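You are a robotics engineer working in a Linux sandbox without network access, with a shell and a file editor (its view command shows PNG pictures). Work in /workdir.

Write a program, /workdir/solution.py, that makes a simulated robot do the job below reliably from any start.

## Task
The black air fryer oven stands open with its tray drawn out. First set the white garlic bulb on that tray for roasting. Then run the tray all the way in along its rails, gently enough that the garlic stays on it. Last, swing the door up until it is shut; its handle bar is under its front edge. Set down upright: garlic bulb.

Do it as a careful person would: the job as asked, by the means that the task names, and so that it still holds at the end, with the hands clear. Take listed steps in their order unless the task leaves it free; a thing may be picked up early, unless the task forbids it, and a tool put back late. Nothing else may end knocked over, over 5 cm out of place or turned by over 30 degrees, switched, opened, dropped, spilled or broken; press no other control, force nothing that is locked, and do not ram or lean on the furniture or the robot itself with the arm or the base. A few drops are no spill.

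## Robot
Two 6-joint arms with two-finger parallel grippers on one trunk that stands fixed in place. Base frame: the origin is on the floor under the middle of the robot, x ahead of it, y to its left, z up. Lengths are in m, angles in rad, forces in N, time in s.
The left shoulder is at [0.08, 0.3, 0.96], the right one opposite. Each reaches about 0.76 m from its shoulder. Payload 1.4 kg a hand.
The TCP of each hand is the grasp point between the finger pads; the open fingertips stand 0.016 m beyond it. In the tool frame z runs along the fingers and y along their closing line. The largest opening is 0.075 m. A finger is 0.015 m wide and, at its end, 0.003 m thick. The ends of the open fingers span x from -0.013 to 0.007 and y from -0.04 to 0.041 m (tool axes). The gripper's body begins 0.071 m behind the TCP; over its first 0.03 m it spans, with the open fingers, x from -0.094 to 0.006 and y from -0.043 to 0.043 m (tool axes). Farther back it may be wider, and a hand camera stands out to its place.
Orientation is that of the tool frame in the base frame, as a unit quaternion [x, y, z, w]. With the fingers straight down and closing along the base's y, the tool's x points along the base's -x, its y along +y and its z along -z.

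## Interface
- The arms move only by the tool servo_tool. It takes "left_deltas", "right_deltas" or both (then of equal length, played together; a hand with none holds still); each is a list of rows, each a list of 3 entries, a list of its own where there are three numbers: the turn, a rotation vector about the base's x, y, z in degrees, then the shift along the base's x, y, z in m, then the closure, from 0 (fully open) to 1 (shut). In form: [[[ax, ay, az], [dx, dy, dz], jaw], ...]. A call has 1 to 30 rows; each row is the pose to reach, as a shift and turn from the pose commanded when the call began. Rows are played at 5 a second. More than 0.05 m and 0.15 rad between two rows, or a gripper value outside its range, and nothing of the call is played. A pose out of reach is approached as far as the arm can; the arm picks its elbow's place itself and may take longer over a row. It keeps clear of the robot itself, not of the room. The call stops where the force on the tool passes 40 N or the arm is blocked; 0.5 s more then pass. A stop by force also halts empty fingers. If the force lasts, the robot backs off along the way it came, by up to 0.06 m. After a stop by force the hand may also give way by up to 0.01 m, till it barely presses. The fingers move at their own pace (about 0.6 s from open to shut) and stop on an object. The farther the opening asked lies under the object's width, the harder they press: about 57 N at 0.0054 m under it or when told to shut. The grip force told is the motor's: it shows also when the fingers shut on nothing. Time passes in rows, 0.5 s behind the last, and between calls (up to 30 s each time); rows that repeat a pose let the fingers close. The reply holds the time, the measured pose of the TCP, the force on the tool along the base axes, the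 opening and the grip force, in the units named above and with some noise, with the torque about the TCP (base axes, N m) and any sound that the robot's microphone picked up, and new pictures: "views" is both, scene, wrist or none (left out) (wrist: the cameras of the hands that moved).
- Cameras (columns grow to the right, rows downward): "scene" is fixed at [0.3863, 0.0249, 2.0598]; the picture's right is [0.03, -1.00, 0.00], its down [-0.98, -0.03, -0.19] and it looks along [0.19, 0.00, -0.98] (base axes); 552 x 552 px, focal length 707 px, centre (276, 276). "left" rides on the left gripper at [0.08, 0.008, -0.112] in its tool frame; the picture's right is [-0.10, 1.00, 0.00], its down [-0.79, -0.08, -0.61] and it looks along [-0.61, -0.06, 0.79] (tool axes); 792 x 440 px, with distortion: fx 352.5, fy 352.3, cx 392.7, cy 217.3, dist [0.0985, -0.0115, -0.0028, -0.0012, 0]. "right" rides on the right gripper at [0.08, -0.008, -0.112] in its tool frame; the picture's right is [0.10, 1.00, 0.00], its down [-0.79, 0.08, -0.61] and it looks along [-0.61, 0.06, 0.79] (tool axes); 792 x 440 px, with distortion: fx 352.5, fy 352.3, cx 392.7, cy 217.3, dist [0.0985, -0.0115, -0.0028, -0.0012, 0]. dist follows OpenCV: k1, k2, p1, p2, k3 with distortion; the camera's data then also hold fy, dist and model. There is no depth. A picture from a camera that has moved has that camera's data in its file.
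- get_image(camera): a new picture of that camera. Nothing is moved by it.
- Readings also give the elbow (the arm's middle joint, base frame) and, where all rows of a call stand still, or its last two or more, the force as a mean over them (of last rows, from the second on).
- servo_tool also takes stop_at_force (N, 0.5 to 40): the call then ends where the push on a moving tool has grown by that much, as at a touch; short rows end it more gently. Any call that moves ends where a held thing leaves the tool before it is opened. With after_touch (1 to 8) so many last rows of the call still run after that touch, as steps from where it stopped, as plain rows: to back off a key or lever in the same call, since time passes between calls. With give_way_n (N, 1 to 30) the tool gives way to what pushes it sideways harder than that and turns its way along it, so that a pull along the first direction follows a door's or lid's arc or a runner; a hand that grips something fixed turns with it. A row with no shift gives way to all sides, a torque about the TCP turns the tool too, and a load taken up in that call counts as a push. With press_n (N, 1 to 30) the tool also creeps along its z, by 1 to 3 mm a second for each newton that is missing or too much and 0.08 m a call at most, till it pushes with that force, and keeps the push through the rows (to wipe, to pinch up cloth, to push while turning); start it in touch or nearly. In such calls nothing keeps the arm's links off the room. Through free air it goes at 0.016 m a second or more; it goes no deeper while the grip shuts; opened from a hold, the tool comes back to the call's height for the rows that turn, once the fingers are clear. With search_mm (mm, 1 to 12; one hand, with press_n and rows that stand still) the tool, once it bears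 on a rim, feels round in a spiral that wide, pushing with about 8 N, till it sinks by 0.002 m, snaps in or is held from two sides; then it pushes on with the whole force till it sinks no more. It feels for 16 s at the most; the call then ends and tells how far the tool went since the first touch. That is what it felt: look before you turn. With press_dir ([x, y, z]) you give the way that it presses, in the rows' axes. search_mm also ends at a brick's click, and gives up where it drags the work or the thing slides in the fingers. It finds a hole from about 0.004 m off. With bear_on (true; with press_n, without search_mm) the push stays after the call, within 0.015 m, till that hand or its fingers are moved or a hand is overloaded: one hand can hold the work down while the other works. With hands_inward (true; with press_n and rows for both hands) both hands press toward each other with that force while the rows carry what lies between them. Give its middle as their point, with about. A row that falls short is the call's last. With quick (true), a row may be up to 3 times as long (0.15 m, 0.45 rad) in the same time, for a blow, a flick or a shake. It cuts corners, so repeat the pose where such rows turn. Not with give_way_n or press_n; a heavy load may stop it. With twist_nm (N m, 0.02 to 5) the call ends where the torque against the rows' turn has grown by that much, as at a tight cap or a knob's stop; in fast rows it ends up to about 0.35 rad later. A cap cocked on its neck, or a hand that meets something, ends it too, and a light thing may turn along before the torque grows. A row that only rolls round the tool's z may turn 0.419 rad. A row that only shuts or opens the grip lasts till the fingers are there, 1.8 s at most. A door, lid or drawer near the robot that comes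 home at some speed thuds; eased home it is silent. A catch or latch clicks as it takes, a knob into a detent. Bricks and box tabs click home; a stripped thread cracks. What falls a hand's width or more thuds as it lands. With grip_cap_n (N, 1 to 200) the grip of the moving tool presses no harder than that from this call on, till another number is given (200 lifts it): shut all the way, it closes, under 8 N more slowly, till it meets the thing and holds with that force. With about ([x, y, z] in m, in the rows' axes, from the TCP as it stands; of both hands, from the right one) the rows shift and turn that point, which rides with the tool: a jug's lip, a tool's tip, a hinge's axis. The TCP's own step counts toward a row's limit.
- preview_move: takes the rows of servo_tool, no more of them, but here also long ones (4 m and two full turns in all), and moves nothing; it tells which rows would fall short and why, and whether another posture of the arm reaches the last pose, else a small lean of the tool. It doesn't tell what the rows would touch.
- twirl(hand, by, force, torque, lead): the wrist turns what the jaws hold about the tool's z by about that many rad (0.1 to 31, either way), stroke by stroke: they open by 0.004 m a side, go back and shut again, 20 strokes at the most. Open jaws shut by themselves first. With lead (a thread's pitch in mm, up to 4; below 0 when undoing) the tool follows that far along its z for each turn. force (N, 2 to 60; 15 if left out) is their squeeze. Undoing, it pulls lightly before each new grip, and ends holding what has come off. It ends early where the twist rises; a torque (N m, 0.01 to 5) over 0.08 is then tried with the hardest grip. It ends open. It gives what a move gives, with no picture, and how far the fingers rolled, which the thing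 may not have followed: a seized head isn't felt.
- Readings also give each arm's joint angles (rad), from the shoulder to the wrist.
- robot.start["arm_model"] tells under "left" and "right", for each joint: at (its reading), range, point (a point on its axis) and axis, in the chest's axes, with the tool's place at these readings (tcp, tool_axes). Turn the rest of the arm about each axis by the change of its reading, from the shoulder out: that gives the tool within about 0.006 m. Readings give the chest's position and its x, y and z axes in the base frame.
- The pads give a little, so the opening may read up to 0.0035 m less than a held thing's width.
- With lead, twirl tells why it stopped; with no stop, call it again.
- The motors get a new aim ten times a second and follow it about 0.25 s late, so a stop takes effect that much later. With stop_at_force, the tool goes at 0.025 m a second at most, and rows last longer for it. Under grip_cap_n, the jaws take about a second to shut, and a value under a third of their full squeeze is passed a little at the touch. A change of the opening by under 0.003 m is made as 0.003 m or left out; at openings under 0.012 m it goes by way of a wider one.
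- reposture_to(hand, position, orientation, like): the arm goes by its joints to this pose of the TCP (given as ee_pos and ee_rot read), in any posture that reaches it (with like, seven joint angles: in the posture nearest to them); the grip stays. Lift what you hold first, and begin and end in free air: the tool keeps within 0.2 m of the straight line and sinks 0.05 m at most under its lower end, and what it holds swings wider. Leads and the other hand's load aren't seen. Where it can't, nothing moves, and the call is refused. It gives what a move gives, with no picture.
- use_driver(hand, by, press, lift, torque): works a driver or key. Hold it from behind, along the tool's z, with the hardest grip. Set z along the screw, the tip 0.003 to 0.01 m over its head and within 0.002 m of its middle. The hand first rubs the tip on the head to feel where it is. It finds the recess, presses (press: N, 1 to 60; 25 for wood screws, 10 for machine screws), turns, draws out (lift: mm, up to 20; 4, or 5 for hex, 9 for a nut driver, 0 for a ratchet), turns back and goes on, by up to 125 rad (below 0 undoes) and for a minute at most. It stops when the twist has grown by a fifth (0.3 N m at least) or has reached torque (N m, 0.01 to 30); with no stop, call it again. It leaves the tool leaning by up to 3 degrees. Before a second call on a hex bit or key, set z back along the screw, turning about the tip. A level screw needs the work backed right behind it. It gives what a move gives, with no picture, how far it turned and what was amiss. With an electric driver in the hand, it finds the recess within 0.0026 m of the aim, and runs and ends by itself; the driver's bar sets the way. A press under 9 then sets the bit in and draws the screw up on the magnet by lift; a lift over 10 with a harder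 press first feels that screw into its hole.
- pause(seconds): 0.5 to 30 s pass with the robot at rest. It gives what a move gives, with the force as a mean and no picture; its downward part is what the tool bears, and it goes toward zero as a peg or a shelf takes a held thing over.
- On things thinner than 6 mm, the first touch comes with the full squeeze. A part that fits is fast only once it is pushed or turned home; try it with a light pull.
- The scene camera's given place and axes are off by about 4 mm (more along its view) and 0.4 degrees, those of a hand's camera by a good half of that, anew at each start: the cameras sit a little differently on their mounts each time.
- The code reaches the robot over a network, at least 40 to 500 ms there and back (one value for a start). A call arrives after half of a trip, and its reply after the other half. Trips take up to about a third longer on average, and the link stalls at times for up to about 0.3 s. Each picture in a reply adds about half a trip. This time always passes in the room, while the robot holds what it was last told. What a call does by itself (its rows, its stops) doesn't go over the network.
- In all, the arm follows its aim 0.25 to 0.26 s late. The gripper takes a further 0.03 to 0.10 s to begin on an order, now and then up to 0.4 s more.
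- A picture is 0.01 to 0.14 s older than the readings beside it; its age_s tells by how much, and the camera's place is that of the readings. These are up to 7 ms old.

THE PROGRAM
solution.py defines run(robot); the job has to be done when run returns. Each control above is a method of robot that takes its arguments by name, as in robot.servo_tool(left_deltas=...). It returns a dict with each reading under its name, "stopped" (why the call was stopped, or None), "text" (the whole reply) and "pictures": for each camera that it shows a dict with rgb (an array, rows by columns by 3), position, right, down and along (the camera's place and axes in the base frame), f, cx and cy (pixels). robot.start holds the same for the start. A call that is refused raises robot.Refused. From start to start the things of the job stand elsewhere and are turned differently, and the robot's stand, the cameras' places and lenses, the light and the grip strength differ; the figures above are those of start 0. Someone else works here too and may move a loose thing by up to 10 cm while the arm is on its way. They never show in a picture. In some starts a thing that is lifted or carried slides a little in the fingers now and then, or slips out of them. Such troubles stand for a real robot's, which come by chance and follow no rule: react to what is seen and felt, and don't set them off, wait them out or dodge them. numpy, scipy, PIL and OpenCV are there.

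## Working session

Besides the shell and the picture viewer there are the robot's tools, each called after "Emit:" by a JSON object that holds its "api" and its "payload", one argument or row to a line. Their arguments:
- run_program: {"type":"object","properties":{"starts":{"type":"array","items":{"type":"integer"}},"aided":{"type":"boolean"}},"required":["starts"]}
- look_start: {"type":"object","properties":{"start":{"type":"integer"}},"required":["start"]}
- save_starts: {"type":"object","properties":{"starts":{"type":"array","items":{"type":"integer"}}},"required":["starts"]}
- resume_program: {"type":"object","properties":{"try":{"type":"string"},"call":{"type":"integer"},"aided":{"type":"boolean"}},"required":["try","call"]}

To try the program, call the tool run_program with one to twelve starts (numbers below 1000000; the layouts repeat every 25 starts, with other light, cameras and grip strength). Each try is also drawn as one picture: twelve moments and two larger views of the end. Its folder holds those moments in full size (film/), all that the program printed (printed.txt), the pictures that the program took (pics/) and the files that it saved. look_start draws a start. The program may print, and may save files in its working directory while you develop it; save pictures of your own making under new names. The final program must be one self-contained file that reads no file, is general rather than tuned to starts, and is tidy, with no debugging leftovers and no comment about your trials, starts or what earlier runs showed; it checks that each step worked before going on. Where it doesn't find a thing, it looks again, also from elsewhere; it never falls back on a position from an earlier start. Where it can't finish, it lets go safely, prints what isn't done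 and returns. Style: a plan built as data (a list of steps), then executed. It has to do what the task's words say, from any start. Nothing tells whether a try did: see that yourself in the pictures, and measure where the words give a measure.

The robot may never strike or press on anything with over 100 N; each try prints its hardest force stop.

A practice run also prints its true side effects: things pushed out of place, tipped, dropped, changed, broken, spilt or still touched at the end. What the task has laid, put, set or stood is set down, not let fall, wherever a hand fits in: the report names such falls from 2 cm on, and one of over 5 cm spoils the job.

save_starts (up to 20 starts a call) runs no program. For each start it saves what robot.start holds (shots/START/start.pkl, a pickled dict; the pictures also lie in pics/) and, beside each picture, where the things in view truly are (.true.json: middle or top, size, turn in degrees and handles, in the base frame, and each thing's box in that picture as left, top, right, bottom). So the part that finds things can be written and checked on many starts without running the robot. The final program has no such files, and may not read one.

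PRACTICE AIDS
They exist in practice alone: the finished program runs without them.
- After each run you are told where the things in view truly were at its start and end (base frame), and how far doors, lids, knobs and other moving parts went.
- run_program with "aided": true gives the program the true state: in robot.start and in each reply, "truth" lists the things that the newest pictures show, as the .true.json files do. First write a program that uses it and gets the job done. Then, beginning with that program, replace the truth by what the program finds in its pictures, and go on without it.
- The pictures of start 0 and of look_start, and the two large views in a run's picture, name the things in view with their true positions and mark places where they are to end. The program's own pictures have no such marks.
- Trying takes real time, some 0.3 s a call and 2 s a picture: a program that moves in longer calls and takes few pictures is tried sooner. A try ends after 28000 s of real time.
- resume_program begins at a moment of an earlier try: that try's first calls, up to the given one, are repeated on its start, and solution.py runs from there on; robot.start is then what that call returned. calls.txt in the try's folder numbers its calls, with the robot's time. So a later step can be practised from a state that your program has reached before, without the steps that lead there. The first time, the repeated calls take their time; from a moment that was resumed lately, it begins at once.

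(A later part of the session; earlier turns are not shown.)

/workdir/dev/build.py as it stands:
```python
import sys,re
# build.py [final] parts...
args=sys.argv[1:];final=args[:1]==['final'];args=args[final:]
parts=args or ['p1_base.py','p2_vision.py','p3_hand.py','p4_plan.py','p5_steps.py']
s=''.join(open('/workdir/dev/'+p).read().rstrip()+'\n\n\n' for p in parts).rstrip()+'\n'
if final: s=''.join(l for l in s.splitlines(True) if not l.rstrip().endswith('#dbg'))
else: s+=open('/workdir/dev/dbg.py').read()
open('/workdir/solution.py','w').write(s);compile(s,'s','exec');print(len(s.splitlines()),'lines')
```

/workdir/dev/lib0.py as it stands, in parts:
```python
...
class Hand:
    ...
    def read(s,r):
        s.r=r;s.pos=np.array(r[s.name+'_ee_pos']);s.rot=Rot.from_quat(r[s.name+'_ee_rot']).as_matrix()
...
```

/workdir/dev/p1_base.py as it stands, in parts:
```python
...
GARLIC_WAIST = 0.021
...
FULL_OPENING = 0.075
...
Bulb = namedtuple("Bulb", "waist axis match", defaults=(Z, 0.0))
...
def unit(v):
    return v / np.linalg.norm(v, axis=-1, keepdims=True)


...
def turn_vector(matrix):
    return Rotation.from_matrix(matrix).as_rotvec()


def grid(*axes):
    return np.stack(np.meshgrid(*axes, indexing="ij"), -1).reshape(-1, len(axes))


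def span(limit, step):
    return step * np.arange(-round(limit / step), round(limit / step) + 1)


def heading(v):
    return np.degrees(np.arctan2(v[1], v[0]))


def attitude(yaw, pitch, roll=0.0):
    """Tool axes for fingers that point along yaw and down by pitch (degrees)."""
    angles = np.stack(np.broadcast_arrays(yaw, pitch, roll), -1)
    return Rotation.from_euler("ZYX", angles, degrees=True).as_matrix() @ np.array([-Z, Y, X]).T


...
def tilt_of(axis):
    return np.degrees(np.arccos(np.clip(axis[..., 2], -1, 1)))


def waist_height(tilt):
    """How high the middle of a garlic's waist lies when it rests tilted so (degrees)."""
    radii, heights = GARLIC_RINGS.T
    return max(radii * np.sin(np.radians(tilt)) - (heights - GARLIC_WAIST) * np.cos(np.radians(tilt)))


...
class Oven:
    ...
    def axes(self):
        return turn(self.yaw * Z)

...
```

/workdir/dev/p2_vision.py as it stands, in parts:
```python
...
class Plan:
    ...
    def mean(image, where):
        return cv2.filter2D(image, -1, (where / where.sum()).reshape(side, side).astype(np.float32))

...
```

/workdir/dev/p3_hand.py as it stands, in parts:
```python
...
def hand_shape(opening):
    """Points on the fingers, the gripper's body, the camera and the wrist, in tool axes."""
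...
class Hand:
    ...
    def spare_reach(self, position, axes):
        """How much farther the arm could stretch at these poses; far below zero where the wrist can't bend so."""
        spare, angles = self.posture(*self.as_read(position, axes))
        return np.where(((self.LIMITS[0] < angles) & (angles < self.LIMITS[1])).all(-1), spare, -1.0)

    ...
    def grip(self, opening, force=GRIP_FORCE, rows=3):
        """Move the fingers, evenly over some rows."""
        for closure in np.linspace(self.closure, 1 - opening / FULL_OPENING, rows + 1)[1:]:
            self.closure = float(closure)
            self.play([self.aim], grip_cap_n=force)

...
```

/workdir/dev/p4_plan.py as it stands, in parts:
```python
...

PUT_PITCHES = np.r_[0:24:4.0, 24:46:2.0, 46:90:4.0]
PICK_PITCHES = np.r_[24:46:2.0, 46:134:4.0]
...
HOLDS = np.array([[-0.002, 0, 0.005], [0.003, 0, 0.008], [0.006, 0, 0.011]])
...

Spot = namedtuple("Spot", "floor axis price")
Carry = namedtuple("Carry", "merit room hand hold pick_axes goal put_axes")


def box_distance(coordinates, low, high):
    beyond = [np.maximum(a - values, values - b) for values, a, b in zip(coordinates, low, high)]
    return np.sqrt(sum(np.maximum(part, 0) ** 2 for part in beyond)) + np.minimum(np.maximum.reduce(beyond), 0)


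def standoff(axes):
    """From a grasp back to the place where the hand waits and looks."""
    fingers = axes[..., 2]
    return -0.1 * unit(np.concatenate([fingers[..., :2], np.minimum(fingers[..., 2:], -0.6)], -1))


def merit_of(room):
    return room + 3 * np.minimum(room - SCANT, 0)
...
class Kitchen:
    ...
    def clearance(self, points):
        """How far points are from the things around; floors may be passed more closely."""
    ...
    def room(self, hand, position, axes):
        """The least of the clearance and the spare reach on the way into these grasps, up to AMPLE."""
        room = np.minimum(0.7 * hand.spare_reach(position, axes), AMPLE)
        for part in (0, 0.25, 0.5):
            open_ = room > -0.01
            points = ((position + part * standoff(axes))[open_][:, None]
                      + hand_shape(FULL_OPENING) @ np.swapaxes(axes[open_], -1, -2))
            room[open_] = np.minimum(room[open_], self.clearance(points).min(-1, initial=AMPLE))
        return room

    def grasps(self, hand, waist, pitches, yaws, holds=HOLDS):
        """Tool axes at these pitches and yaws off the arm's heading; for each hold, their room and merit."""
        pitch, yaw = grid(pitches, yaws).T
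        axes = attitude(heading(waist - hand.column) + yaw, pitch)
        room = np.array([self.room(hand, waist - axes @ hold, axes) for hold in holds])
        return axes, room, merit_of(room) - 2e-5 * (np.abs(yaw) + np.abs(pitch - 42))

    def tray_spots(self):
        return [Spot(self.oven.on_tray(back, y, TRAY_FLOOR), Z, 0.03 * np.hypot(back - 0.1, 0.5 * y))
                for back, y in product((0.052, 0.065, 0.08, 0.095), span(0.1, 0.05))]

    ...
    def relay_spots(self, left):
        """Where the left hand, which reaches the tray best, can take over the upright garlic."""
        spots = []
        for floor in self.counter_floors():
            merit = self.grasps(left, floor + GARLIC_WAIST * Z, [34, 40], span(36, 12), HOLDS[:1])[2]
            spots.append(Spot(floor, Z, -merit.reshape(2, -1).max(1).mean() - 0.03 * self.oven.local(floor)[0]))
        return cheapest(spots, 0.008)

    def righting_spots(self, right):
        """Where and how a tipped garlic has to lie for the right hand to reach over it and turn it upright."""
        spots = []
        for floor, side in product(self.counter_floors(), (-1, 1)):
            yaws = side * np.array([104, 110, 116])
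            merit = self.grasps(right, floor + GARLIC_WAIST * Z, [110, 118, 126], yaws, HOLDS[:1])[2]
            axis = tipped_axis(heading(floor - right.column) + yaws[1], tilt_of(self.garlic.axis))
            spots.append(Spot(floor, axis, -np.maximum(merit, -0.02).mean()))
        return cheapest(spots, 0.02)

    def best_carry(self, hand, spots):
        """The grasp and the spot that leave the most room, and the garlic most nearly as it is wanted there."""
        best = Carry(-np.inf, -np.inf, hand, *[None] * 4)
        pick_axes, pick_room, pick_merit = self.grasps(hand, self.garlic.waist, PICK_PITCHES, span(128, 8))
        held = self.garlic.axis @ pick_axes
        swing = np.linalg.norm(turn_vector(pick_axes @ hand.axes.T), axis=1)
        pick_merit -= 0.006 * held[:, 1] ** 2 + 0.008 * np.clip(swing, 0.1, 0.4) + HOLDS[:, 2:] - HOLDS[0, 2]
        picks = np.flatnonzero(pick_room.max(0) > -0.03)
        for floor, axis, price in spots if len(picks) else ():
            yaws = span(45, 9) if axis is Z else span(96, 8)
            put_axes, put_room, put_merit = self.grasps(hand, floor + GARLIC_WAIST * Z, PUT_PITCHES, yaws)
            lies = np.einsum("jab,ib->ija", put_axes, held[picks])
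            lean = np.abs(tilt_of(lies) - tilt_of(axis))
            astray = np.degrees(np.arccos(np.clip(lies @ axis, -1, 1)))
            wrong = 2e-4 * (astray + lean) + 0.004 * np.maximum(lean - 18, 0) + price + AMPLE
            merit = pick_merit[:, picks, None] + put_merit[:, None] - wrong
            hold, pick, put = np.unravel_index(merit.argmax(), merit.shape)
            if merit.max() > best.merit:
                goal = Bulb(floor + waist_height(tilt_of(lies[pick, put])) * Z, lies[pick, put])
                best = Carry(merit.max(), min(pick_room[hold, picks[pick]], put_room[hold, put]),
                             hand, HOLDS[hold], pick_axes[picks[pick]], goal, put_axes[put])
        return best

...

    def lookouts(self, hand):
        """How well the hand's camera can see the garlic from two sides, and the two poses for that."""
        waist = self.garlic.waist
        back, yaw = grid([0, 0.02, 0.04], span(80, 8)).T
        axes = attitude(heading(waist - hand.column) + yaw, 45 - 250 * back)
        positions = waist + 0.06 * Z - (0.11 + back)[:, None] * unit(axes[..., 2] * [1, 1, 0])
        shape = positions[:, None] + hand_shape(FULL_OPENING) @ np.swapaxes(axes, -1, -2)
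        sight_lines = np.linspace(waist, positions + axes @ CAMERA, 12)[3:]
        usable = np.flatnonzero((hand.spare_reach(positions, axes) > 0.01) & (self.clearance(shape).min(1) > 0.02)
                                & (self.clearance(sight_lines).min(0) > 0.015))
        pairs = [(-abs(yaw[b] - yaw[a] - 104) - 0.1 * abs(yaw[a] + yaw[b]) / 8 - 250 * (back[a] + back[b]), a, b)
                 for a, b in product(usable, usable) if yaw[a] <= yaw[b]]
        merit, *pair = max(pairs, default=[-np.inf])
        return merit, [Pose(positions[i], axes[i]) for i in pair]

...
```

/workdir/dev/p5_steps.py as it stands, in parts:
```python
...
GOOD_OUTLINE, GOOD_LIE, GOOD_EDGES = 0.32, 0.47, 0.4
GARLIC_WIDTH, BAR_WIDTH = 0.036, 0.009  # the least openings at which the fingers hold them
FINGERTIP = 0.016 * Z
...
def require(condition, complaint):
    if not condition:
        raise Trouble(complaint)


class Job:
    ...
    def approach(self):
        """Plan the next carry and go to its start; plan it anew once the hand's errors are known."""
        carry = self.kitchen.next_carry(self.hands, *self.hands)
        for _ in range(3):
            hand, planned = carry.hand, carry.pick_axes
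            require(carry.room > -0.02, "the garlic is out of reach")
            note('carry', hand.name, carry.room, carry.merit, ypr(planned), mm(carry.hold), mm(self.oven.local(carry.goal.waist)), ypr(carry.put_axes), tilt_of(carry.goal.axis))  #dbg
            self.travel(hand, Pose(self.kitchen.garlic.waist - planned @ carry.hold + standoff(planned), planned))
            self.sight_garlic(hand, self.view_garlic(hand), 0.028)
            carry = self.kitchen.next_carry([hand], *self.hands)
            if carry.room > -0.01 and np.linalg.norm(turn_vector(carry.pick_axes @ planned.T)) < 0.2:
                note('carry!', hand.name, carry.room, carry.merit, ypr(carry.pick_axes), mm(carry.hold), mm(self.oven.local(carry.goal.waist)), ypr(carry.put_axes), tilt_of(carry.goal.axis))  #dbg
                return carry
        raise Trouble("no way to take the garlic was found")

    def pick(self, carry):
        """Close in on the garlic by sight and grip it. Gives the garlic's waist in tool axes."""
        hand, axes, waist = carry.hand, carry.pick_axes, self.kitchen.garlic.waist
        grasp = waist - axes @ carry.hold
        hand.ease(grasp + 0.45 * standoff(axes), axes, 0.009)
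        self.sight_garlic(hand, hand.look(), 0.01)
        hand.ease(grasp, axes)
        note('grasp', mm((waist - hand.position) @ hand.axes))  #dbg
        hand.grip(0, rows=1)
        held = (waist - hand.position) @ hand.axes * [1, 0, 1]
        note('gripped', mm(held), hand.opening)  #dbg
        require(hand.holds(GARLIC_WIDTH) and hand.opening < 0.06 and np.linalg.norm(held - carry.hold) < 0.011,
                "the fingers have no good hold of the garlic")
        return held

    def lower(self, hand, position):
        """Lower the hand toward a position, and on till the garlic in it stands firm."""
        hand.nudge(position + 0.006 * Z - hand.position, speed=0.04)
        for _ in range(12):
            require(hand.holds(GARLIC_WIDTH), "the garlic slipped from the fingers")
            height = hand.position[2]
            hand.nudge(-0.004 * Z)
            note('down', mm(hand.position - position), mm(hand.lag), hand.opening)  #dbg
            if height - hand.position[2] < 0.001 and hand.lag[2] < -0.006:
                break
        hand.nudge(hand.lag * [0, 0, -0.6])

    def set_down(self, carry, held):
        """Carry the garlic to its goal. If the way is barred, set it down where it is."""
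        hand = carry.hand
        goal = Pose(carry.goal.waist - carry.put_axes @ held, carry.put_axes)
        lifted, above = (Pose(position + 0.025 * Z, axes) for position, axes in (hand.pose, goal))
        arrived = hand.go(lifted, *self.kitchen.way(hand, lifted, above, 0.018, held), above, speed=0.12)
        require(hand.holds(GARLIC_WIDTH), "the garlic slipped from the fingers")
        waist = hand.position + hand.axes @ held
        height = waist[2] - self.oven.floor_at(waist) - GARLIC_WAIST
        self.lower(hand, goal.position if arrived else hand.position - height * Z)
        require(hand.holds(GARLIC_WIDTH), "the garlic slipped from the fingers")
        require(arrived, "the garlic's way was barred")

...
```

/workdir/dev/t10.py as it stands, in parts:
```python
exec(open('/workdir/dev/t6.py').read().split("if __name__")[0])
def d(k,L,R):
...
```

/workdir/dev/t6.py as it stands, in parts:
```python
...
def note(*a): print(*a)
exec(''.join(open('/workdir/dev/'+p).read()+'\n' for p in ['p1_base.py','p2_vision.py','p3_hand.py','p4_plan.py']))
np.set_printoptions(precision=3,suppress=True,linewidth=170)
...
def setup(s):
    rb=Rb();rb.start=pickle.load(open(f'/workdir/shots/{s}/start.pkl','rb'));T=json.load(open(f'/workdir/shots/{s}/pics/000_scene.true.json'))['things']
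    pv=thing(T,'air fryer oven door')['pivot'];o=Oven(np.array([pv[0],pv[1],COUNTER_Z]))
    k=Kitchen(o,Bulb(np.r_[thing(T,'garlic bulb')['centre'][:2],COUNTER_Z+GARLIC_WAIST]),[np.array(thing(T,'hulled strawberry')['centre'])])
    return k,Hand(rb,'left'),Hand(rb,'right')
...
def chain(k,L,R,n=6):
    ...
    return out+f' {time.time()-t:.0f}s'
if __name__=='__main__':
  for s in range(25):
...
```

```bash
cd /workdir/runs; grep -v '^    c' 017_start44/notes.txt | head -40 | cut -c1-220; echo; grep -h inspect 017_start*/notes.txt | cut -c1-170 | head -40
```

```text
[3] survey (array([765.5, 154.9, 914. ]), np.float64(-0.5)) [ 738.  -143.5  935. ] 0.69 [([0.745, -0.131, 0.943], 0)]
[3] carry right 0.001 -0.027 [ 5. 32.  0.] [3. 0. 8.] [-209. -270.   21.] [20.7 32.   0. ] 0.0
[5] rough [ 8.2 16.4 16.6] 0.603
[5] leaned [-0.8  3.4  0. ]
[5] pick right tilt [0.5 3.  0. ] miss [ 5.  16.9  2.6] off [  1.2 -17.9  -6. ] 0.601 [ 6.  34.3  1.7] [([0.745, -0.131, 0.943], 0)]
[5] carry! right 0.0 -0.03 [ 5. 32.  0.] [3. 0. 8.] [-209. -270.   21.] [20.7 32.   0. ] 0.0
[7] pick right tilt [0.5 3.  0. ] miss [-6.6 -6.3  9.2] off [  7.9 -11.6 -15.1] 0.061 [ 4.9 32.1  0. ] [([0.802, -0.162, 0.943], 0)]
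[8] TROUBLE the garlic is not where it was
[10] survey (array([765.5, 154.9, 914. ]), np.float64(-0.5)) [ 794.6 -175.   935. ] 0.698 [([0.802, -0.162, 0.943], 0)]
[12] rough [-1.9  0.   0. ] 0.6
[12] leaned [0.5 3.  0. ]
[14] rough [ 6.7  1.3 -3.2] 0.591
[14] leaned [0.2 2.4 0.6]
[14] lies [(0, 0, 0.626), (124, 20, 0.547), (124, 10, 0.547), (60, -170, 0.547), (0, 0, 0.626)]
[14] inspect right [-14, 25] 0.0 0.0 0.626 [([0.802, -0.162, 0.943], 0)]
[14] carry right -0.011 -0.074 [ 9.7 24.   0. ] [-2.  0.  5.] [-209. -270.   21.] [20.7 24.   0. ] 0.0
[16] rough [-0.5  0.2  2.6] 0.592
[16] leaned [1.1 3.6 0.1]
[16] pick right tilt [0.5 3.1 0.5] miss [-0.6  1.4  1.3] off [  2.  -18.9  -7.6] 0.596 [ 9.9 25.5 -1.3] [([0.802, -0.162, 0.943], 0)]
[16] carry right -0.011 -0.07 [ 9.7 24.   0. ] [-2.  0.  5.] [-209. -270.   21.] [20.7 24.   0. ] 0.0
[18] rough [ 0.  -0.1 -0.2] 0.599
[18] leaned [0.5 3.1 0.5]
[18] pick right tilt [0.4 3.1 0.4] miss [ 0.  -0.6 -0. ] off [  1.9 -18.3  -7.5] 0.599 [ 9.5 25.3 -0.4] [([0.802, -0.162, 0.943], 0)]
[18] carry right -0.011 -0.07 [ 9.7 24.   0. ] [-2.  0.  5.] [-209. -270.   21.] [20.7 24.   0. ] 0.0
[20] rough [ 1.2 -0.7 -0.2] 0.598
[20] leaned [0.4 3.1 0.4]
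[20] pick right tilt [0.4 3.1 0.6] miss [ 0.8  0.1 -0.2] off [  1.1 -18.2  -7.3] 0.598 [ 9.5 25.  -0.4] [([0.802, -0.162, 0.943], 0)]
[20] TROUBLE no way to take the garlic was found
[22] survey (array([765.5, 154.9, 914. ]), np.float64(-0.5)) [ 794.3 -174.8  935. ] 0.704 [([0.802, -0.162, 0.943], 0)]
[24] rough [-3.6  2.1 -1.6] 0.604
[24] leaned [0.5 2.8 0.6]
[26] rough [ 7.9  0.2 -4.9] 0.594
[26] leaned [0.3 2.  0.6]
[26] lies [(0, 0, 0.631), (124, -10, 0.561), (108, 10, 0.56), (124, 20, 0.557), (0, 0, 0.631)]
[26] inspect right [-14, 25] 0.0 0.0 0.631 [([0.802, -0.162, 0.943], 0)]
[26] carry right -0.012 -0.076 [ 9.7 24.   0. ] [-2.  0.  5.] [-209. -270.   21.] [20.7 24.   0. ] 0.0
[28] rough [-0.5 -0.7  1.5] 0.586
[28] leaned [1.2 3.3 0.2]
[28] pick right tilt [0.4 3.2 0.6] miss [-1.3  0.6 -0.4] off [  2.6 -18.8  -7.1] 0.592 [10.1 25.7 -0.8] [([0.802, -0.162, 0.943], 0)]
[28] carry right -0.01 -0.068 [ 9.7 24.   0. ] [-2.  0.  5.] [-209. -270.   21.] [20.7 24.   0. ] 0.0

[11] inspect right [-28, 75] 0.0 0.0 0.58 [([0.558, -0.124, 0.943], 0)]
[37] inspect left [-44, 19] 0.0 0.0 0.635 [([0.689, 0.166, 1.023], 0)]
[43] inspect right [-38, 57] 0.0 0.0 0.566 [([0.551, -0.142, 0.943], 0)]
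[63] inspect right [-21, 66] 108.0 -30.0 0.603 [([0.62, -0.117, 0.932], 105)]
[89] inspect right [-40, 47] 108.0 -100.0 0.64 [([0.536, -0.172, 0.932], 105)]
[129] inspect left [-44, 19] 0.0 0.0 0.54 [([0.69, 0.16, 1.023], 0)]
[49] inspect left [-47, 16] 0.0 0.0 0.597 [([0.676, 0.12, 1.023], 0)]
[11] inspect right [-55, 41] 0.0 0.0 0.609 [([0.516, -0.288, 0.943], 0)]
[32] inspect right [-8, 63] 0.0 0.0 0.484 [([0.639, -0.042, 1.023], 0)]
[11] inspect right [-52, 19] 0.0 0.0 0.639 [([0.595, -0.258, 0.943], 0)]
[57] inspect left [-49, 22] 0.0 0.0 0.568 [([0.66, 0.119, 1.023], 0)]
[14] inspect right [-14, 25] 0.0 0.0 0.626 [([0.802, -0.162, 0.943], 0)]
[26] inspect right [-14, 25] 0.0 0.0 0.631 [([0.802, -0.162, 0.943], 0)]
[38] inspect right [-14, 25] 0.0 0.0 0.635 [([0.802, -0.162, 0.943], 0)]
[50] inspect right [-14, 25] 0.0 0.0 0.628 [([0.802, -0.162, 0.943], 0)]
[62] inspect right [-14, 25] 0.0 0.0 0.629 [([0.802, -0.162, 0.943], 0)]
[74] inspect right [-14, 25] 0.0 0.0 0.632 [([0.802, -0.162, 0.943], 0)]
[86] inspect right [-14, 25] 0.0 0.0 0.634 [([0.802, -0.162, 0.943], 0)]
[98] inspect right [-14, 25] 0.0 0.0 0.628 [([0.802, -0.162, 0.943], 0)]
[110] inspect right [-14, 25] 0.0 0.0 0.629 [([0.802, -0.162, 0.943], 0)]
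[122] inspect right [-14, 25] 0.0 0.0 0.631 [([0.802, -0.162, 0.943], 0)]
[134] inspect right [-14, 25] 0.0 0.0 0.631 [([0.802, -0.162, 0.943], 0)]
[146] inspect right [-14, 25] 0.0 0.0 0.632 [([0.802, -0.162, 0.943], 0)]
[158] inspect right [-14, 25] 0.0 0.0 0.631 [([0.802, -0.162, 0.943], 0)]
```

View /workdir/runs/017_start44/film.png

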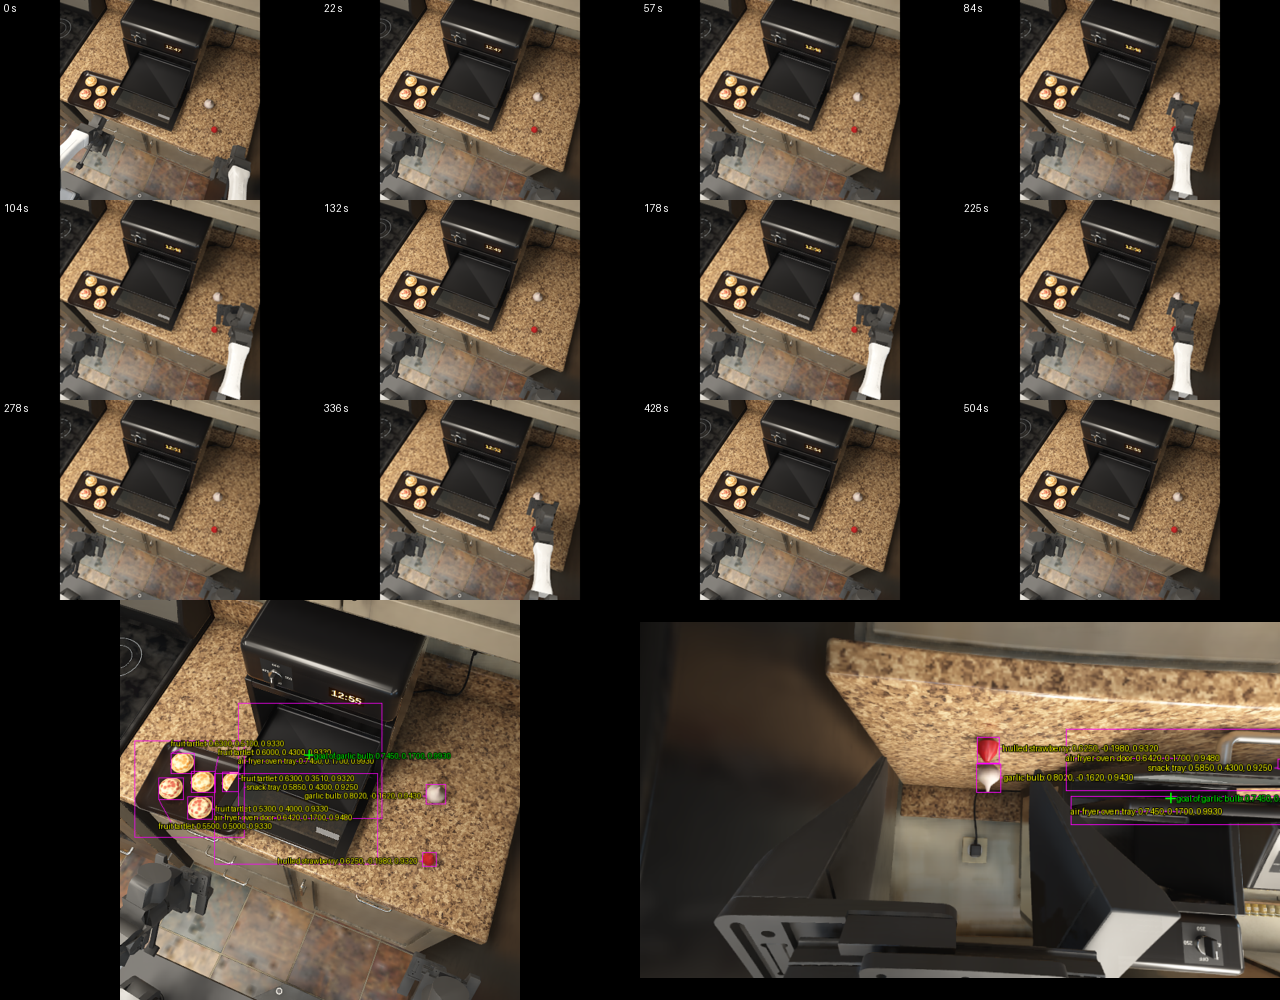

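```bash
cd /workdir/dev; cat > t11.py <<'E'
exec(open('/workdir/dev/t6.py').read().split("if __name__")[0])
def room(k,hand,w):
    pitch,yaw=grid(np.arange(24,50,2.),span(16,8)).T;axes=attitude(heading(w-hand.column)+yaw,pitch);best=-1
    for hold in HOLDS:
        p=w-axes@hold;r=np.minimum(0.7*hand.spare_reach(p,axes),k.clearance(p[:,None]+hand_shape(FULL_OPENING)@np.swapaxes(axes,-1,-2)).min(-1));best=max(best,r.max())
    return best
tot=[]
for s in range(25):
    k,L,R=setup(s);g=k.garlic.waist;rs=[]
    for r in (0.055,0.07,0.085,0.095):
        for a in range(0,360,20):
            w=g+r*attitude(a,0)[:,2]
            if k.clearance(w[None]+0.02*Z)[0]<0.03: continue
            rs.append(max(room(k,R,w),room(k,L,w)))
    rs=np.array(rs);tot.append([(rs<t).mean() for t in (0,-0.005,-0.01,-0.015,-0.02)])
    print(s,g[:2],'dist %.3f'%np.linalg.norm((g-R.column)[:2]),'room %.3f'%room(k,R,g),np.round(tot[-1],2))
print(np.mean(tot,0), R.column,R.shoulder_out,R.length)
E
python3 t11.py; cd ../runs; grep -l "not where it was" 01[3-7]_start*/printed.txt | wc -l; ls -d 01[3-7]_start* | wc -l
```

```text
0 [ 0.638 -0.131] dist 0.602 room 0.017 [0.03 0.   0.   0.   0.  ]
1 [ 0.649 -0.245] dist 0.591 room 0.025 [0.05 0.   0.   0.   0.  ]
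2 [ 0.594 -0.178] dist 0.548 room 0.026 [0.03 0.   0.   0.   0.  ]
3 [ 0.654 -0.121] dist 0.620 room 0.025 [0.12 0.02 0.   0.   0.  ]
4 [ 0.578 -0.167] dist 0.535 room 0.026 [0. 0. 0. 0. 0.]
5 [ 0.69  -0.201] dist 0.638 room 0.021 [0.18 0.08 0.03 0.   0.  ]
6 [ 0.703 -0.177] dist 0.655 room 0.016 [0.35 0.2  0.08 0.03 0.  ]
7 [ 0.62  -0.114] dist 0.590 room 0.020 [0.04 0.   0.   0.   0.  ]
8 [ 0.654 -0.155] dist 0.611 room 0.025 [0.03 0.   0.   0.   0.  ]
9 [ 0.551 -0.259] dist 0.493 room 0.026 [0. 0. 0. 0. 0.]
10 [ 0.649 -0.124] dist 0.615 room 0.025 [0.06 0.   0.   0.   0.  ]
11 [ 0.62  -0.141] dist 0.582 room 0.025 [0.07 0.   0.   0.   0.  ]
12 [ 0.659 -0.124] dist 0.624 room 0.025 [0.14 0.03 0.   0.   0.  ]
13 [ 0.528 -0.202] dist 0.478 room 0.008 [0. 0. 0. 0. 0.]
14 [ 0.59  -0.261] dist 0.531 room 0.025 [0.12 0.05 0.04 0.   0.  ]
15 [ 0.565 -0.219] dist 0.511 room 0.026 [0.01 0.   0.   0.   0.  ]
16 [ 0.631 -0.217] dist 0.577 room 0.025 [0. 0. 0. 0. 0.]
17 [ 0.626 -0.231] dist 0.570 room 0.025 [0. 0. 0. 0. 0.]
18 [ 0.705 -0.26 ] dist 0.646 room 0.019 [0.34 0.21 0.09 0.   0.  ]
19 [ 0.745 -0.131] dist 0.706 room -0.000 [0.57 0.48 0.41 0.32 0.23]
20 [ 0.535 -0.118] dist 0.509 room 0.026 [0.01 0.   0.   0.   0.  ]
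21 [ 0.564 -0.195] dist 0.515 room 0.026 [0.03 0.   0.   0.   0.  ]
22 [ 0.707 -0.277] dist 0.647 room 0.018 [0.46 0.34 0.18 0.04 0.  ]
23 [ 0.715 -0.194] dist 0.664 room 0.013 [0.42 0.3  0.17 0.1  0.  ]
24 [ 0.652 -0.199] dist 0.601 room 0.025 [0. 0. 0. 0. 0.]
[0.123 0.068 0.039 0.019 0.009] [ 0.06 -0.3   0.96] 0.020000249998437525 0.5161662110380725
13
31
```

```bash
cd /workdir/dev; cat e6.py | head -60; echo ------; cat e5.py | head -50; head -30 ../runs/017_start44/calls.txt | cut -c1-150
```

```text
def run(robot):
    r=robot.start
    for i in range(9):
        r=robot.servo_tool(left_deltas=[[[0,0,0],[0.002*(i>0),0.006*(i>0),0.014*(i>0)],1.0]],views="both")
        note(i,r["time"],r["left_ee_pos"],r["left_gripper_width"],r["left_grip_force"],r["stopped"],true_of(robot,'garlic'))
------
# experiment: tip the garlic on purpose, and let the planner right it
def run(robot):
    job = Job(robot)
    k = job.kitchen
    def leg():
        try:
            job.move_garlic()
        except Trouble as t:
            note('TROUBLE', t)
        job.scene(); note('RESULT', true_of(robot, 'garlic'))
        return true_of(robot, 'garlic')[0][1]
    def forced(yaw, p0, p1):
        hand = job.right
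        def nc(hands, l, r):
            spot = job.oven.world([-0.2, -0.31, 0])
            a0 = attitude(heading(k.garlic.waist - hand.column), p0); a1 = attitude(heading(spot - hand.column) + yaw, p1)
            axis = a1 @ a0.T @ k.garlic.axis
            return Carry(0.01, 0.01, hand, HOLDS[0], a0, Bulb(spot + waist_height(tilt_of(axis)) * Z, axis), a1)
        return nc
    normal = k.next_carry
    leg()
    for yaw, p0, p1 in [(-20, 72, 16), (10, 20, 68)]:
        k.next_carry = forced(yaw, p0, p1)
        tilt = leg()
        k.next_carry = normal
        for _ in range(5):
            if tilt < 20: break
            tilt = leg()
    for step in PLAN:
        if not carry_out(job, step): break
1 2.3 s servo_tool
2 4.5 s servo_tool
3 5.5 s servo_tool
4 10.1 s servo_tool
5 11.1 s servo_tool
6 14.2 s servo_tool
7 15.2 s servo_tool
8 17.3 s servo_tool
9 20.6 s servo_tool
10 21.5 s servo_tool
11 25.3 s servo_tool
12 26.4 s servo_tool
13 30.1 s servo_tool
14 31.0 s servo_tool
15 41.7 s servo_tool
16 42.8 s servo_tool
17 47.0 s servo_tool
18 48.0 s servo_tool
19 52.1 s servo_tool
20 53.2 s servo_tool
21 57.5 s servo_tool
22 58.5 s servo_tool
23 62.2 s servo_tool
24 63.2 s servo_tool
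25 66.8 s servo_tool
26 67.8 s servo_tool
27 78.8 s servo_tool
28 79.8 s servo_tool
29 84.0 s servo_tool
30 85.0 s servo_tool
```

```bash
cd /workdir/dev; cp p4_plan.py p4_v3.py; cp p5_steps.py p5_v3.py; python3 - <<'E'
s=open('p4_plan.py').read()
old=s[s.index("PUT_PITCHES ="):s.index("def box_distance")]
new='''Spot = namedtuple("Spot", "floor axis price")
Grip = namedtuple("Grip", "holds pitches width")
Carry = namedtuple("Carry", "merit room hand width hold pick_axes goal put_axes")

# Where the garlic's waist may lie in the hand, at which pitches of the hand, and the least
# opening that holds it. Shallow holds, and most of all that by the stem, let the camera
# under the hand clear the counter with a flatter hand, which reaches farther.
BY_WAIST = Grip(np.array([[-0.002, 0, 0.005], [0.003, 0, 0.008], [0.006, 0, 0.011]]),
                np.r_[24:46:2.0, 46:134:4.0], 0.036)
BY_STEM = Grip(np.array([[0.025, 0, 0.018], [0.027, 0, 0.021]]), np.r_[18:29:2.0], 0.003)
PUT_PITCHES = np.r_[0:20:4.0, 20:46:2.0, 46:90:4.0]
# Moves are rated by the room (m) that they leave, less prices for what else is wrong with them.
AMPLE, SCANT, HOPELESS = 0.014, 0.006, -0.015


'''
s=s.replace(old,new)
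s=s.replace("open_ = room > -0.01\n","open_ = room > HOPELESS\n")
s=s.replace("def grasps(self, hand, waist, pitches, yaws, holds=HOLDS):","def grasps(self, hand, waist, pitches, yaws, holds=BY_WAIST.holds[:1]):")
s=s.replace("span(36, 12), HOLDS[:1])[2]","span(36, 12))[2]").replace("yaws, HOLDS[:1])[2]","yaws)[2]")
old=s[s.index("    def best_carry"):s.index("    def lookouts")]
new='''    def best_carry(self, hand, spots, grip):
        """The grasp and the spot that leave the most room, and the garlic most nearly as it is wanted there."""
        best, holds = Carry(-np.inf, -np.inf, *[None] * 6), grip.holds
        pick_axes, pick_room, pick_merit = self.grasps(hand, self.garlic.waist, grip.pitches, span(128, 8), holds)
        held = self.garlic.axis @ pick_axes
        swing = np.linalg.norm(turn_vector(pick_axes @ hand.axes.T), axis=1)
        pick_merit -= 0.006 * held[:, 1] ** 2 + 0.008 * np.clip(swing, 0.1, 0.4) + holds[:, 2:]
        pick_merit[pick_room <= HOPELESS] = -np.inf
        picks = np.flatnonzero(pick_room.max(0) > HOPELESS)
        for floor, axis, price in spots if len(picks) else ():
            yaws = span(45, 9) if axis is Z else span(96, 8)
            put_axes, put_room, put_merit = self.grasps(hand, floor + GARLIC_WAIST * Z, PUT_PITCHES, yaws, holds)
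            lies = np.einsum("jab,ib->ija", put_axes, held[picks])
            lean = np.abs(tilt_of(lies) - tilt_of(axis))
            astray = np.degrees(np.arccos(np.clip(lies @ axis, -1, 1)))
            wrong = 2e-4 * (astray + lean) + 0.004 * np.maximum(lean - 18, 0) + price
            merit = pick_merit[:, picks, None] + put_merit[:, None] - wrong
            hold, pick, put = np.unravel_index(merit.argmax(), merit.shape)
            if merit.max() > best.merit:
                goal = Bulb(floor + waist_height(tilt_of(lies[pick, put])) * Z, lies[pick, put])
                best = Carry(merit.max(), min(pick_room[hold, picks[pick]], put_room[hold, put]),
                             hand, grip.width, holds[hold], pick_axes[picks[pick]], goal, put_axes[put])
        return best

    def next_carry(self, hands, left, right):
        """Onto the tray if that can be done well at once; else a step toward it, on the counter."""
        relays = self.relay_spots(left)
        if tilt_of(self.garlic.axis) > 30:
            options = [(relays, BY_WAIST), (self.righting_spots(right), BY_WAIST)]
        elif any(np.linalg.norm((spot.floor - self.garlic.waist)[:2]) < 0.02 for spot in relays[:2]):
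            options = [(self.tray_spots(), BY_WAIST)]
        else:
            options = [(self.tray_spots(), BY_WAIST), (relays, BY_WAIST), (relays, BY_STEM)]
        return max((self.best_carry(hand, *option) for hand in hands for option in options),
                   key=lambda carry: carry.merit)

'''
s=s.replace(old,new)
open('p4_plan.py','w').write(s)
s=open('p5_steps.py').read()
s=s.replace("GARLIC_WIDTH, BAR_WIDTH = 0.036, 0.009  # the least openings at which the fingers hold them","BAR_WIDTH = 0.009  # the least opening at which the fingers hold the handle bar")
s=s.replace('''        require(hand.holds(GARLIC_WIDTH) and hand.opening < 0.06 and np.linalg.norm(held - carry.hold) < 0.011,
                "the fingers have no good hold of the garlic")''','''        require(hand.holds(carry.width) and hand.opening < 0.06 and np.linalg.norm(held - carry.hold) < 0.011,
                "the fingers have no good hold of the garlic")''')
s=s.replace("def lower(self, hand, position):","def lower(self, hand, position, width):")
s=s.replace('''            require(hand.holds(GARLIC_WIDTH), "the garlic slipped from the fingers")
            height''','''            require(hand.holds(width), "the garlic slipped from the fingers")
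            height''')
s=s.replace("hand.position - height * Z)","hand.position - height * Z, carry.width)").replace("hand.holds(GARLIC_WIDTH)","hand.holds(carry.width)")
s=s.replace('''            require(carry.room > -0.02, "the garlic is out of reach")
''','''            require(carry.room > HOPELESS, "the garlic is out of reach")
''')
s=s.replace("if carry.room > -0.01 and np.linalg","if carry.room > HOPELESS and np.linalg")
open('p5_steps.py','w').write(s)
E
grep -n "HOLDS\|GARLIC_WIDTH\|PICK_PITCHES" p[1-5]_{base,vision,hand,plan,steps}.py 2>/dev/null
cat > t12.py <<'E'
exec(open('/workdir/dev/t6.py').read().split("if __name__")[0])
for s in (19,22,6):
  for d in (0,0.015,0.03,0.045,0.06):
    k,L,R=setup(s);g=k.garlic.waist;k.garlic=Bulb(g+(d+(0 if s==19 else 0.04))*unit((g-R.column)*[1,1,0]));print(s,d,chain(k,L,R))
E
python3 t12.py; python3 t6.py
```

```text
19 0  | r 7 [6, 24] h21>[-209, -270][22, 24] t0 | l 14 [-14, 34] h5>[-83, 50][-7, 34] t0 1s
19 0.015  | r 2 [6, 22] h21>[-209, -270][22, 22] t0 | l 14 [-14, 34] h5>[-83, 50][-7, 34] t0 1s
19 0.03  | r -3 [6, 20] h21>[-209, -270][22, 20] t0 | l 14 [-14, 34] h5>[-83, 50][-7, 34] t0 1s
19 0.045  | r -7 [14, 20] h21>[-209, -270][22, 20] t0 0s
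19 0.06  | r -12 [14, 18] h21>[-209, -270][22, 20] t2 0s
22 0  | r 12 [-6, 28] h18>[-209, -270][22, 28] t0 | l 14 [-14, 34] h5>[-83, 50][-7, 34] t0 1s
22 0.015  | r 7 [-6, 26] h18>[-209, -270][22, 26] t0 | l 14 [-14, 34] h5>[-83, 50][-7, 34] t0 1s
22 0.03  | r 3 [-6, 24] h18>[-209, -270][22, 24] t0 | l 14 [-14, 34] h5>[-83, 50][-7, 34] t0 1s
22 0.045  | r -1 [-6, 22] h21>[-209, -270][22, 22] t0 | l 14 [-14, 34] h5>[-83, 50][-7, 34] t0 1s
22 0.06  | r -6 [-6, 20] h21>[-209, -270][22, 20] t0 0s
6 0  | r 13 [11, 26] h21>[-229, -270][17, 26] t0 | l 14 [-19, 32] h5>[-96, 50][-12, 34] t2 1s
6 0.015  | r 7 [11, 24] h21>[-229, -270][17, 24] t0 | l 14 [-19, 32] h5>[-96, 50][-12, 34] t2 1s
6 0.03  | r 2 [11, 22] h21>[-229, -270][17, 22] t0 | l 14 [-19, 32] h5>[-96, 50][-12, 34] t2 1s
6 0.045  | r -3 [11, 20] h21>[-229, -270][17, 20] t0 | l 14 [-19, 32] h5>[-96, 50][-12, 34] t2 1s
6 0.06  | r -8 [11, 18] h21>[-229, -270][17, 20] t2 0s
0  | r 14 [48, 42] h5>[-209, -270][22, 42] t0 | l 14 [-14, 34] h5>[-83, 50][-7, 34] t0 1s
1  | r 14 [5, 42] h5>[-209, -270][22, 42] t0 | l 14 [-14, 34] h5>[-83, 50][-7, 34] t0 1s
2  | r 14 [13, 42] h5>[-229, -270][17, 42] t0 | l 14 [-19, 32] h5>[-96, 50][-12, 34] t2 1s
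3  | r 14 [17, 42] h5>[-229, -270][17, 42] t0 | l 14 [-19, 32] h5>[-96, 50][-12, 34] t2 1s
4  | l 13 [-26, 24] h5>[-68, 50][-7, 32] t8 1s
5  | r 14 [9, 42] h5>[-209, -270][22, 42] t0 | l 14 [-14, 34] h5>[-83, 50][-7, 34] t0 1s
6  | r 11 [11, 38] h5>[-229, -270][17, 38] t0 | l 14 [-19, 32] h5>[-96, 50][-12, 34] t2 1s
7  | r 14 [18, 42] h5>[-229, -270][17, 42] t0 | l 14 [-19, 32] h5>[-96, 50][-12, 34] t2 1s
8  | r 14 [14, 42] h5>[-209, -270][22, 42] t0 | l 14 [-14, 34] h5>[-83, 50][-7, 34] t0 1s
9  | r 14 [5, 42] h5>[-229, -270][17, 42] t0 | l 14 [-19, 32] h5>[-96, 50][-12, 34] t2 1s
10  | r 14 [17, 42] h5>[-209, -270][22, 42] t0 | l 14 [-14, 34] h5>[-83, 50][-7, 34] t0 1s
11  | r 14 [16, 42] h5>[-229, -290][17, 42] t0 | l 14 [-47, 34] h5>[-53, 0][-16, 34] t0 2s
12  | r 14 [16, 42] h5>[-209, -270][22, 42] t0 | l 14 [-14, 34] h5>[-83, 50][-7, 34] t0 1s
13  | r 14 [52, 40] h5>[-96, -50][16, 36] t4 1s
14  | r 14 [4, 42] h5>[-209, -270][22, 42] t0 | l 14 [-14, 34] h5>[-83, 50][-7, 34] t0 1s
15  | r 14 [9, 42] h5>[-209, -270][22, 42] t0 | l 14 [-14, 34] h5>[-83, 50][-7, 34] t0 1s
16  | r 14 [8, 42] h5>[-229, -290][17, 42] t0 | l 14 [-47, 34] h5>[-53, 0][-16, 34] t0 1s
17  | r 14 [7, 42] h5>[-229, -270][17, 42] t0 | l 14 [-19, 32] h5>[-96, 50][-12, 34] t2 1s
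18  | r 14 [4, 40] h5>[-209, -270][22, 40] t0 | l 14 [-14, 34] h5>[-83, 50][-7, 34] t0 1s
19  | r 7 [6, 24] h21>[-209, -270][22, 24] t0 | l 14 [-14, 34] h5>[-83, 50][-7, 34] t0 1s
20  | l 14 [-41, 34] h5>[-83, 50][-7, 34] t0 1s
21  | r 14 [12, 42] h5>[-229, -250][14, 42] t0 | l 12 [-13, 24] h5>[-96, 50][-16, 34] t10 1s
22  | r 14 [2, 40] h5>[-209, -270][22, 40] t0 | l 14 [-14, 34] h5>[-83, 50][-7, 34] t0 1s
23  | r 9 [9, 38] h5>[-209, -270][22, 38] t0 | l 14 [-14, 34] h5>[-83, 50][-7, 34] t0 1s
24  | r 14 [10, 42] h5>[-229, -270][17, 42] t0 | l 14 [-19, 32] h5>[-96, 50][-12, 34] t2 1s
```

```bash
cd /workdir/dev; python3 build.py
```

```text
1270 lines
```

Emit:
{"api": "run_program", "payload": {
  "starts": [44,19],
  "aided": true
}}

```text
start 44: the program ran to its end; ended at 406 s after 179 calls; force stops 0; side effects: none; picture: runs/018_start44/film.png
truly, at the start (base frame, m): garlic bulb middle [0.745, -0.131, 0.943], turned -63.0 degrees; air fryer oven tray top [0.745, 0.17, 0.993], turned -90.0 degrees; air fryer oven tray middle [0.745, 0.17, 0.993], slid to 0.17 (shut 0.0, open 0.17); air fryer oven door middle [0.642, 0.17, 0.948], turned to 81.8 degrees (shut 0.0, open 88.0); fruit tartlet middle [0.53, 0.4, 0.933]; hulled strawberry middle [0.625, -0.198, 0.932], turned -180.0 degrees; snack tray middle [0.585, 0.43, 0.925], turned -176.0 degrees; fruit tartlet middle [0.55, 0.5, 0.933]; fruit tartlet middle [0.6, 0.43, 0.933]; fruit tartlet middle [0.63, 0.351, 0.932]; fruit tartlet middle [0.63, 0.51, 0.933]; can drawer middle [0.744, -0.11, 0.746], slid to 0.0 (shut 0.0, open 0.432)
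truly, at the end (base frame, m): air fryer oven door middle [0.769, 0.17, 1.066], turned to 0.0 degrees (shut 0.0, open 88.0); fruit tartlet middle [0.53, 0.4, 0.933]; snack tray middle [0.585, 0.43, 0.925], turned -176.0 degrees; fruit tartlet middle [0.6, 0.43, 0.933]; fruit tartlet middle [0.63, 0.35, 0.933]; fruit tartlet middle [0.55, 0.5, 0.933]; hulled strawberry middle [0.625, -0.198, 0.932], turned -180.0 degrees; fruit tartlet middle [0.63, 0.51, 0.933]
truly, parts that move: air fryer oven tray slides from 0 (shut) to 170 (open) mm: 170 at the start, -0 to 170 on the way, 0 at the end; air fryer oven door turns from 0 (shut) to 88 (open) degrees: 81.8 at the start, -0 to 81.9 on the way, 0 at the end; can drawer slides from 0 (shut) to 432 (open) mm: 0 at the start, 0 to 0 on the way, 0 at the end; air fryer oven dial turns from 0 (shut) to 270 (open) degrees: 0 at the start, 0 to 0 on the way, 0 at the end; utensil top drawer slides from 0 (shut) to 432 (open) mm: 0 at the start, 0 to 0 on the way, 0 at the end
Trying to set the garlic upright on the tray: the garlic slipped from the fingers.
Trying to set the garlic upright on the tray: the garlic slipped from the fingers.
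Trying to set the garlic upright on the tray: the garlic slipped from the fingers.
Trying to set the garlic upright on the tray: the garlic slipped from the fingers.
Trying to set the garlic upright on the tray: the garlic slipped from the fingers.
Done.

start 19: the program ran to its end; ended at 286 s after 148 calls; force stops 0; side effects: none; picture: runs/018_start19/film.png
truly, at the start (base frame, m): garlic bulb middle [0.745, -0.131, 0.943], turned -63.0 degrees; air fryer oven tray top [0.745, 0.17, 0.993], turned -90.0 degrees; air fryer oven tray middle [0.745, 0.17, 0.993], slid to 0.17 (shut 0.0, open 0.17); air fryer oven door middle [0.642, 0.17, 0.948], turned to 81.8 degrees (shut 0.0, open 88.0); fruit tartlet middle [0.53, 0.4, 0.933]; hulled strawberry middle [0.625, -0.198, 0.932], turned -180.0 degrees; snack tray middle [0.585, 0.43, 0.925], turned -176.0 degrees; fruit tartlet middle [0.55, 0.5, 0.933]; fruit tartlet middle [0.6, 0.43, 0.933]; fruit tartlet middle [0.63, 0.351, 0.932]; fruit tartlet middle [0.63, 0.51, 0.933]; can drawer middle [0.744, -0.11, 0.746], slid to 0.0 (shut 0.0, open 0.432)
truly, at the end (base frame, m): air fryer oven door middle [0.769, 0.17, 1.066], turned to 0.0 degrees (shut 0.0, open 88.0); fruit tartlet middle [0.53, 0.4, 0.933]; snack tray middle [0.585, 0.43, 0.925], turned -176.0 degrees; fruit tartlet middle [0.63, 0.35, 0.933]; fruit tartlet middle [0.6, 0.43, 0.933]; hulled strawberry middle [0.625, -0.198, 0.932], turned -180.0 degrees; fruit tartlet middle [0.55, 0.5, 0.933]; fruit tartlet middle [0.63, 0.51, 0.933]
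truly, parts that move: air fryer oven tray slides from 0 (shut) to 170 (open) mm: 170 at the start, -0 to 170 on the way, 0 at the end; air fryer oven door turns from 0 (shut) to 88 (open) degrees: 81.8 at the start, 0 to 81.9 on the way, 0 at the end; can drawer slides from 0 (shut) to 432 (open) mm: 0 at the start, 0 to 0 on the way, 0 at the end; air fryer oven dial turns from 0 (shut) to 270 (open) degrees: 0 at the start, 0 to 0 on the way, 0 at the end; utensil top drawer slides from 0 (shut) to 432 (open) mm: 0 at the start, 0 to 0 on the way, 0 at the end
Trying to set the garlic upright on the tray: the fingers have no good hold of the garlic.
Trying to set the garlic upright on the tray: the garlic slipped from the fingers.
Trying to set the garlic upright on the tray: the garlic is not where it was.
Done.
```

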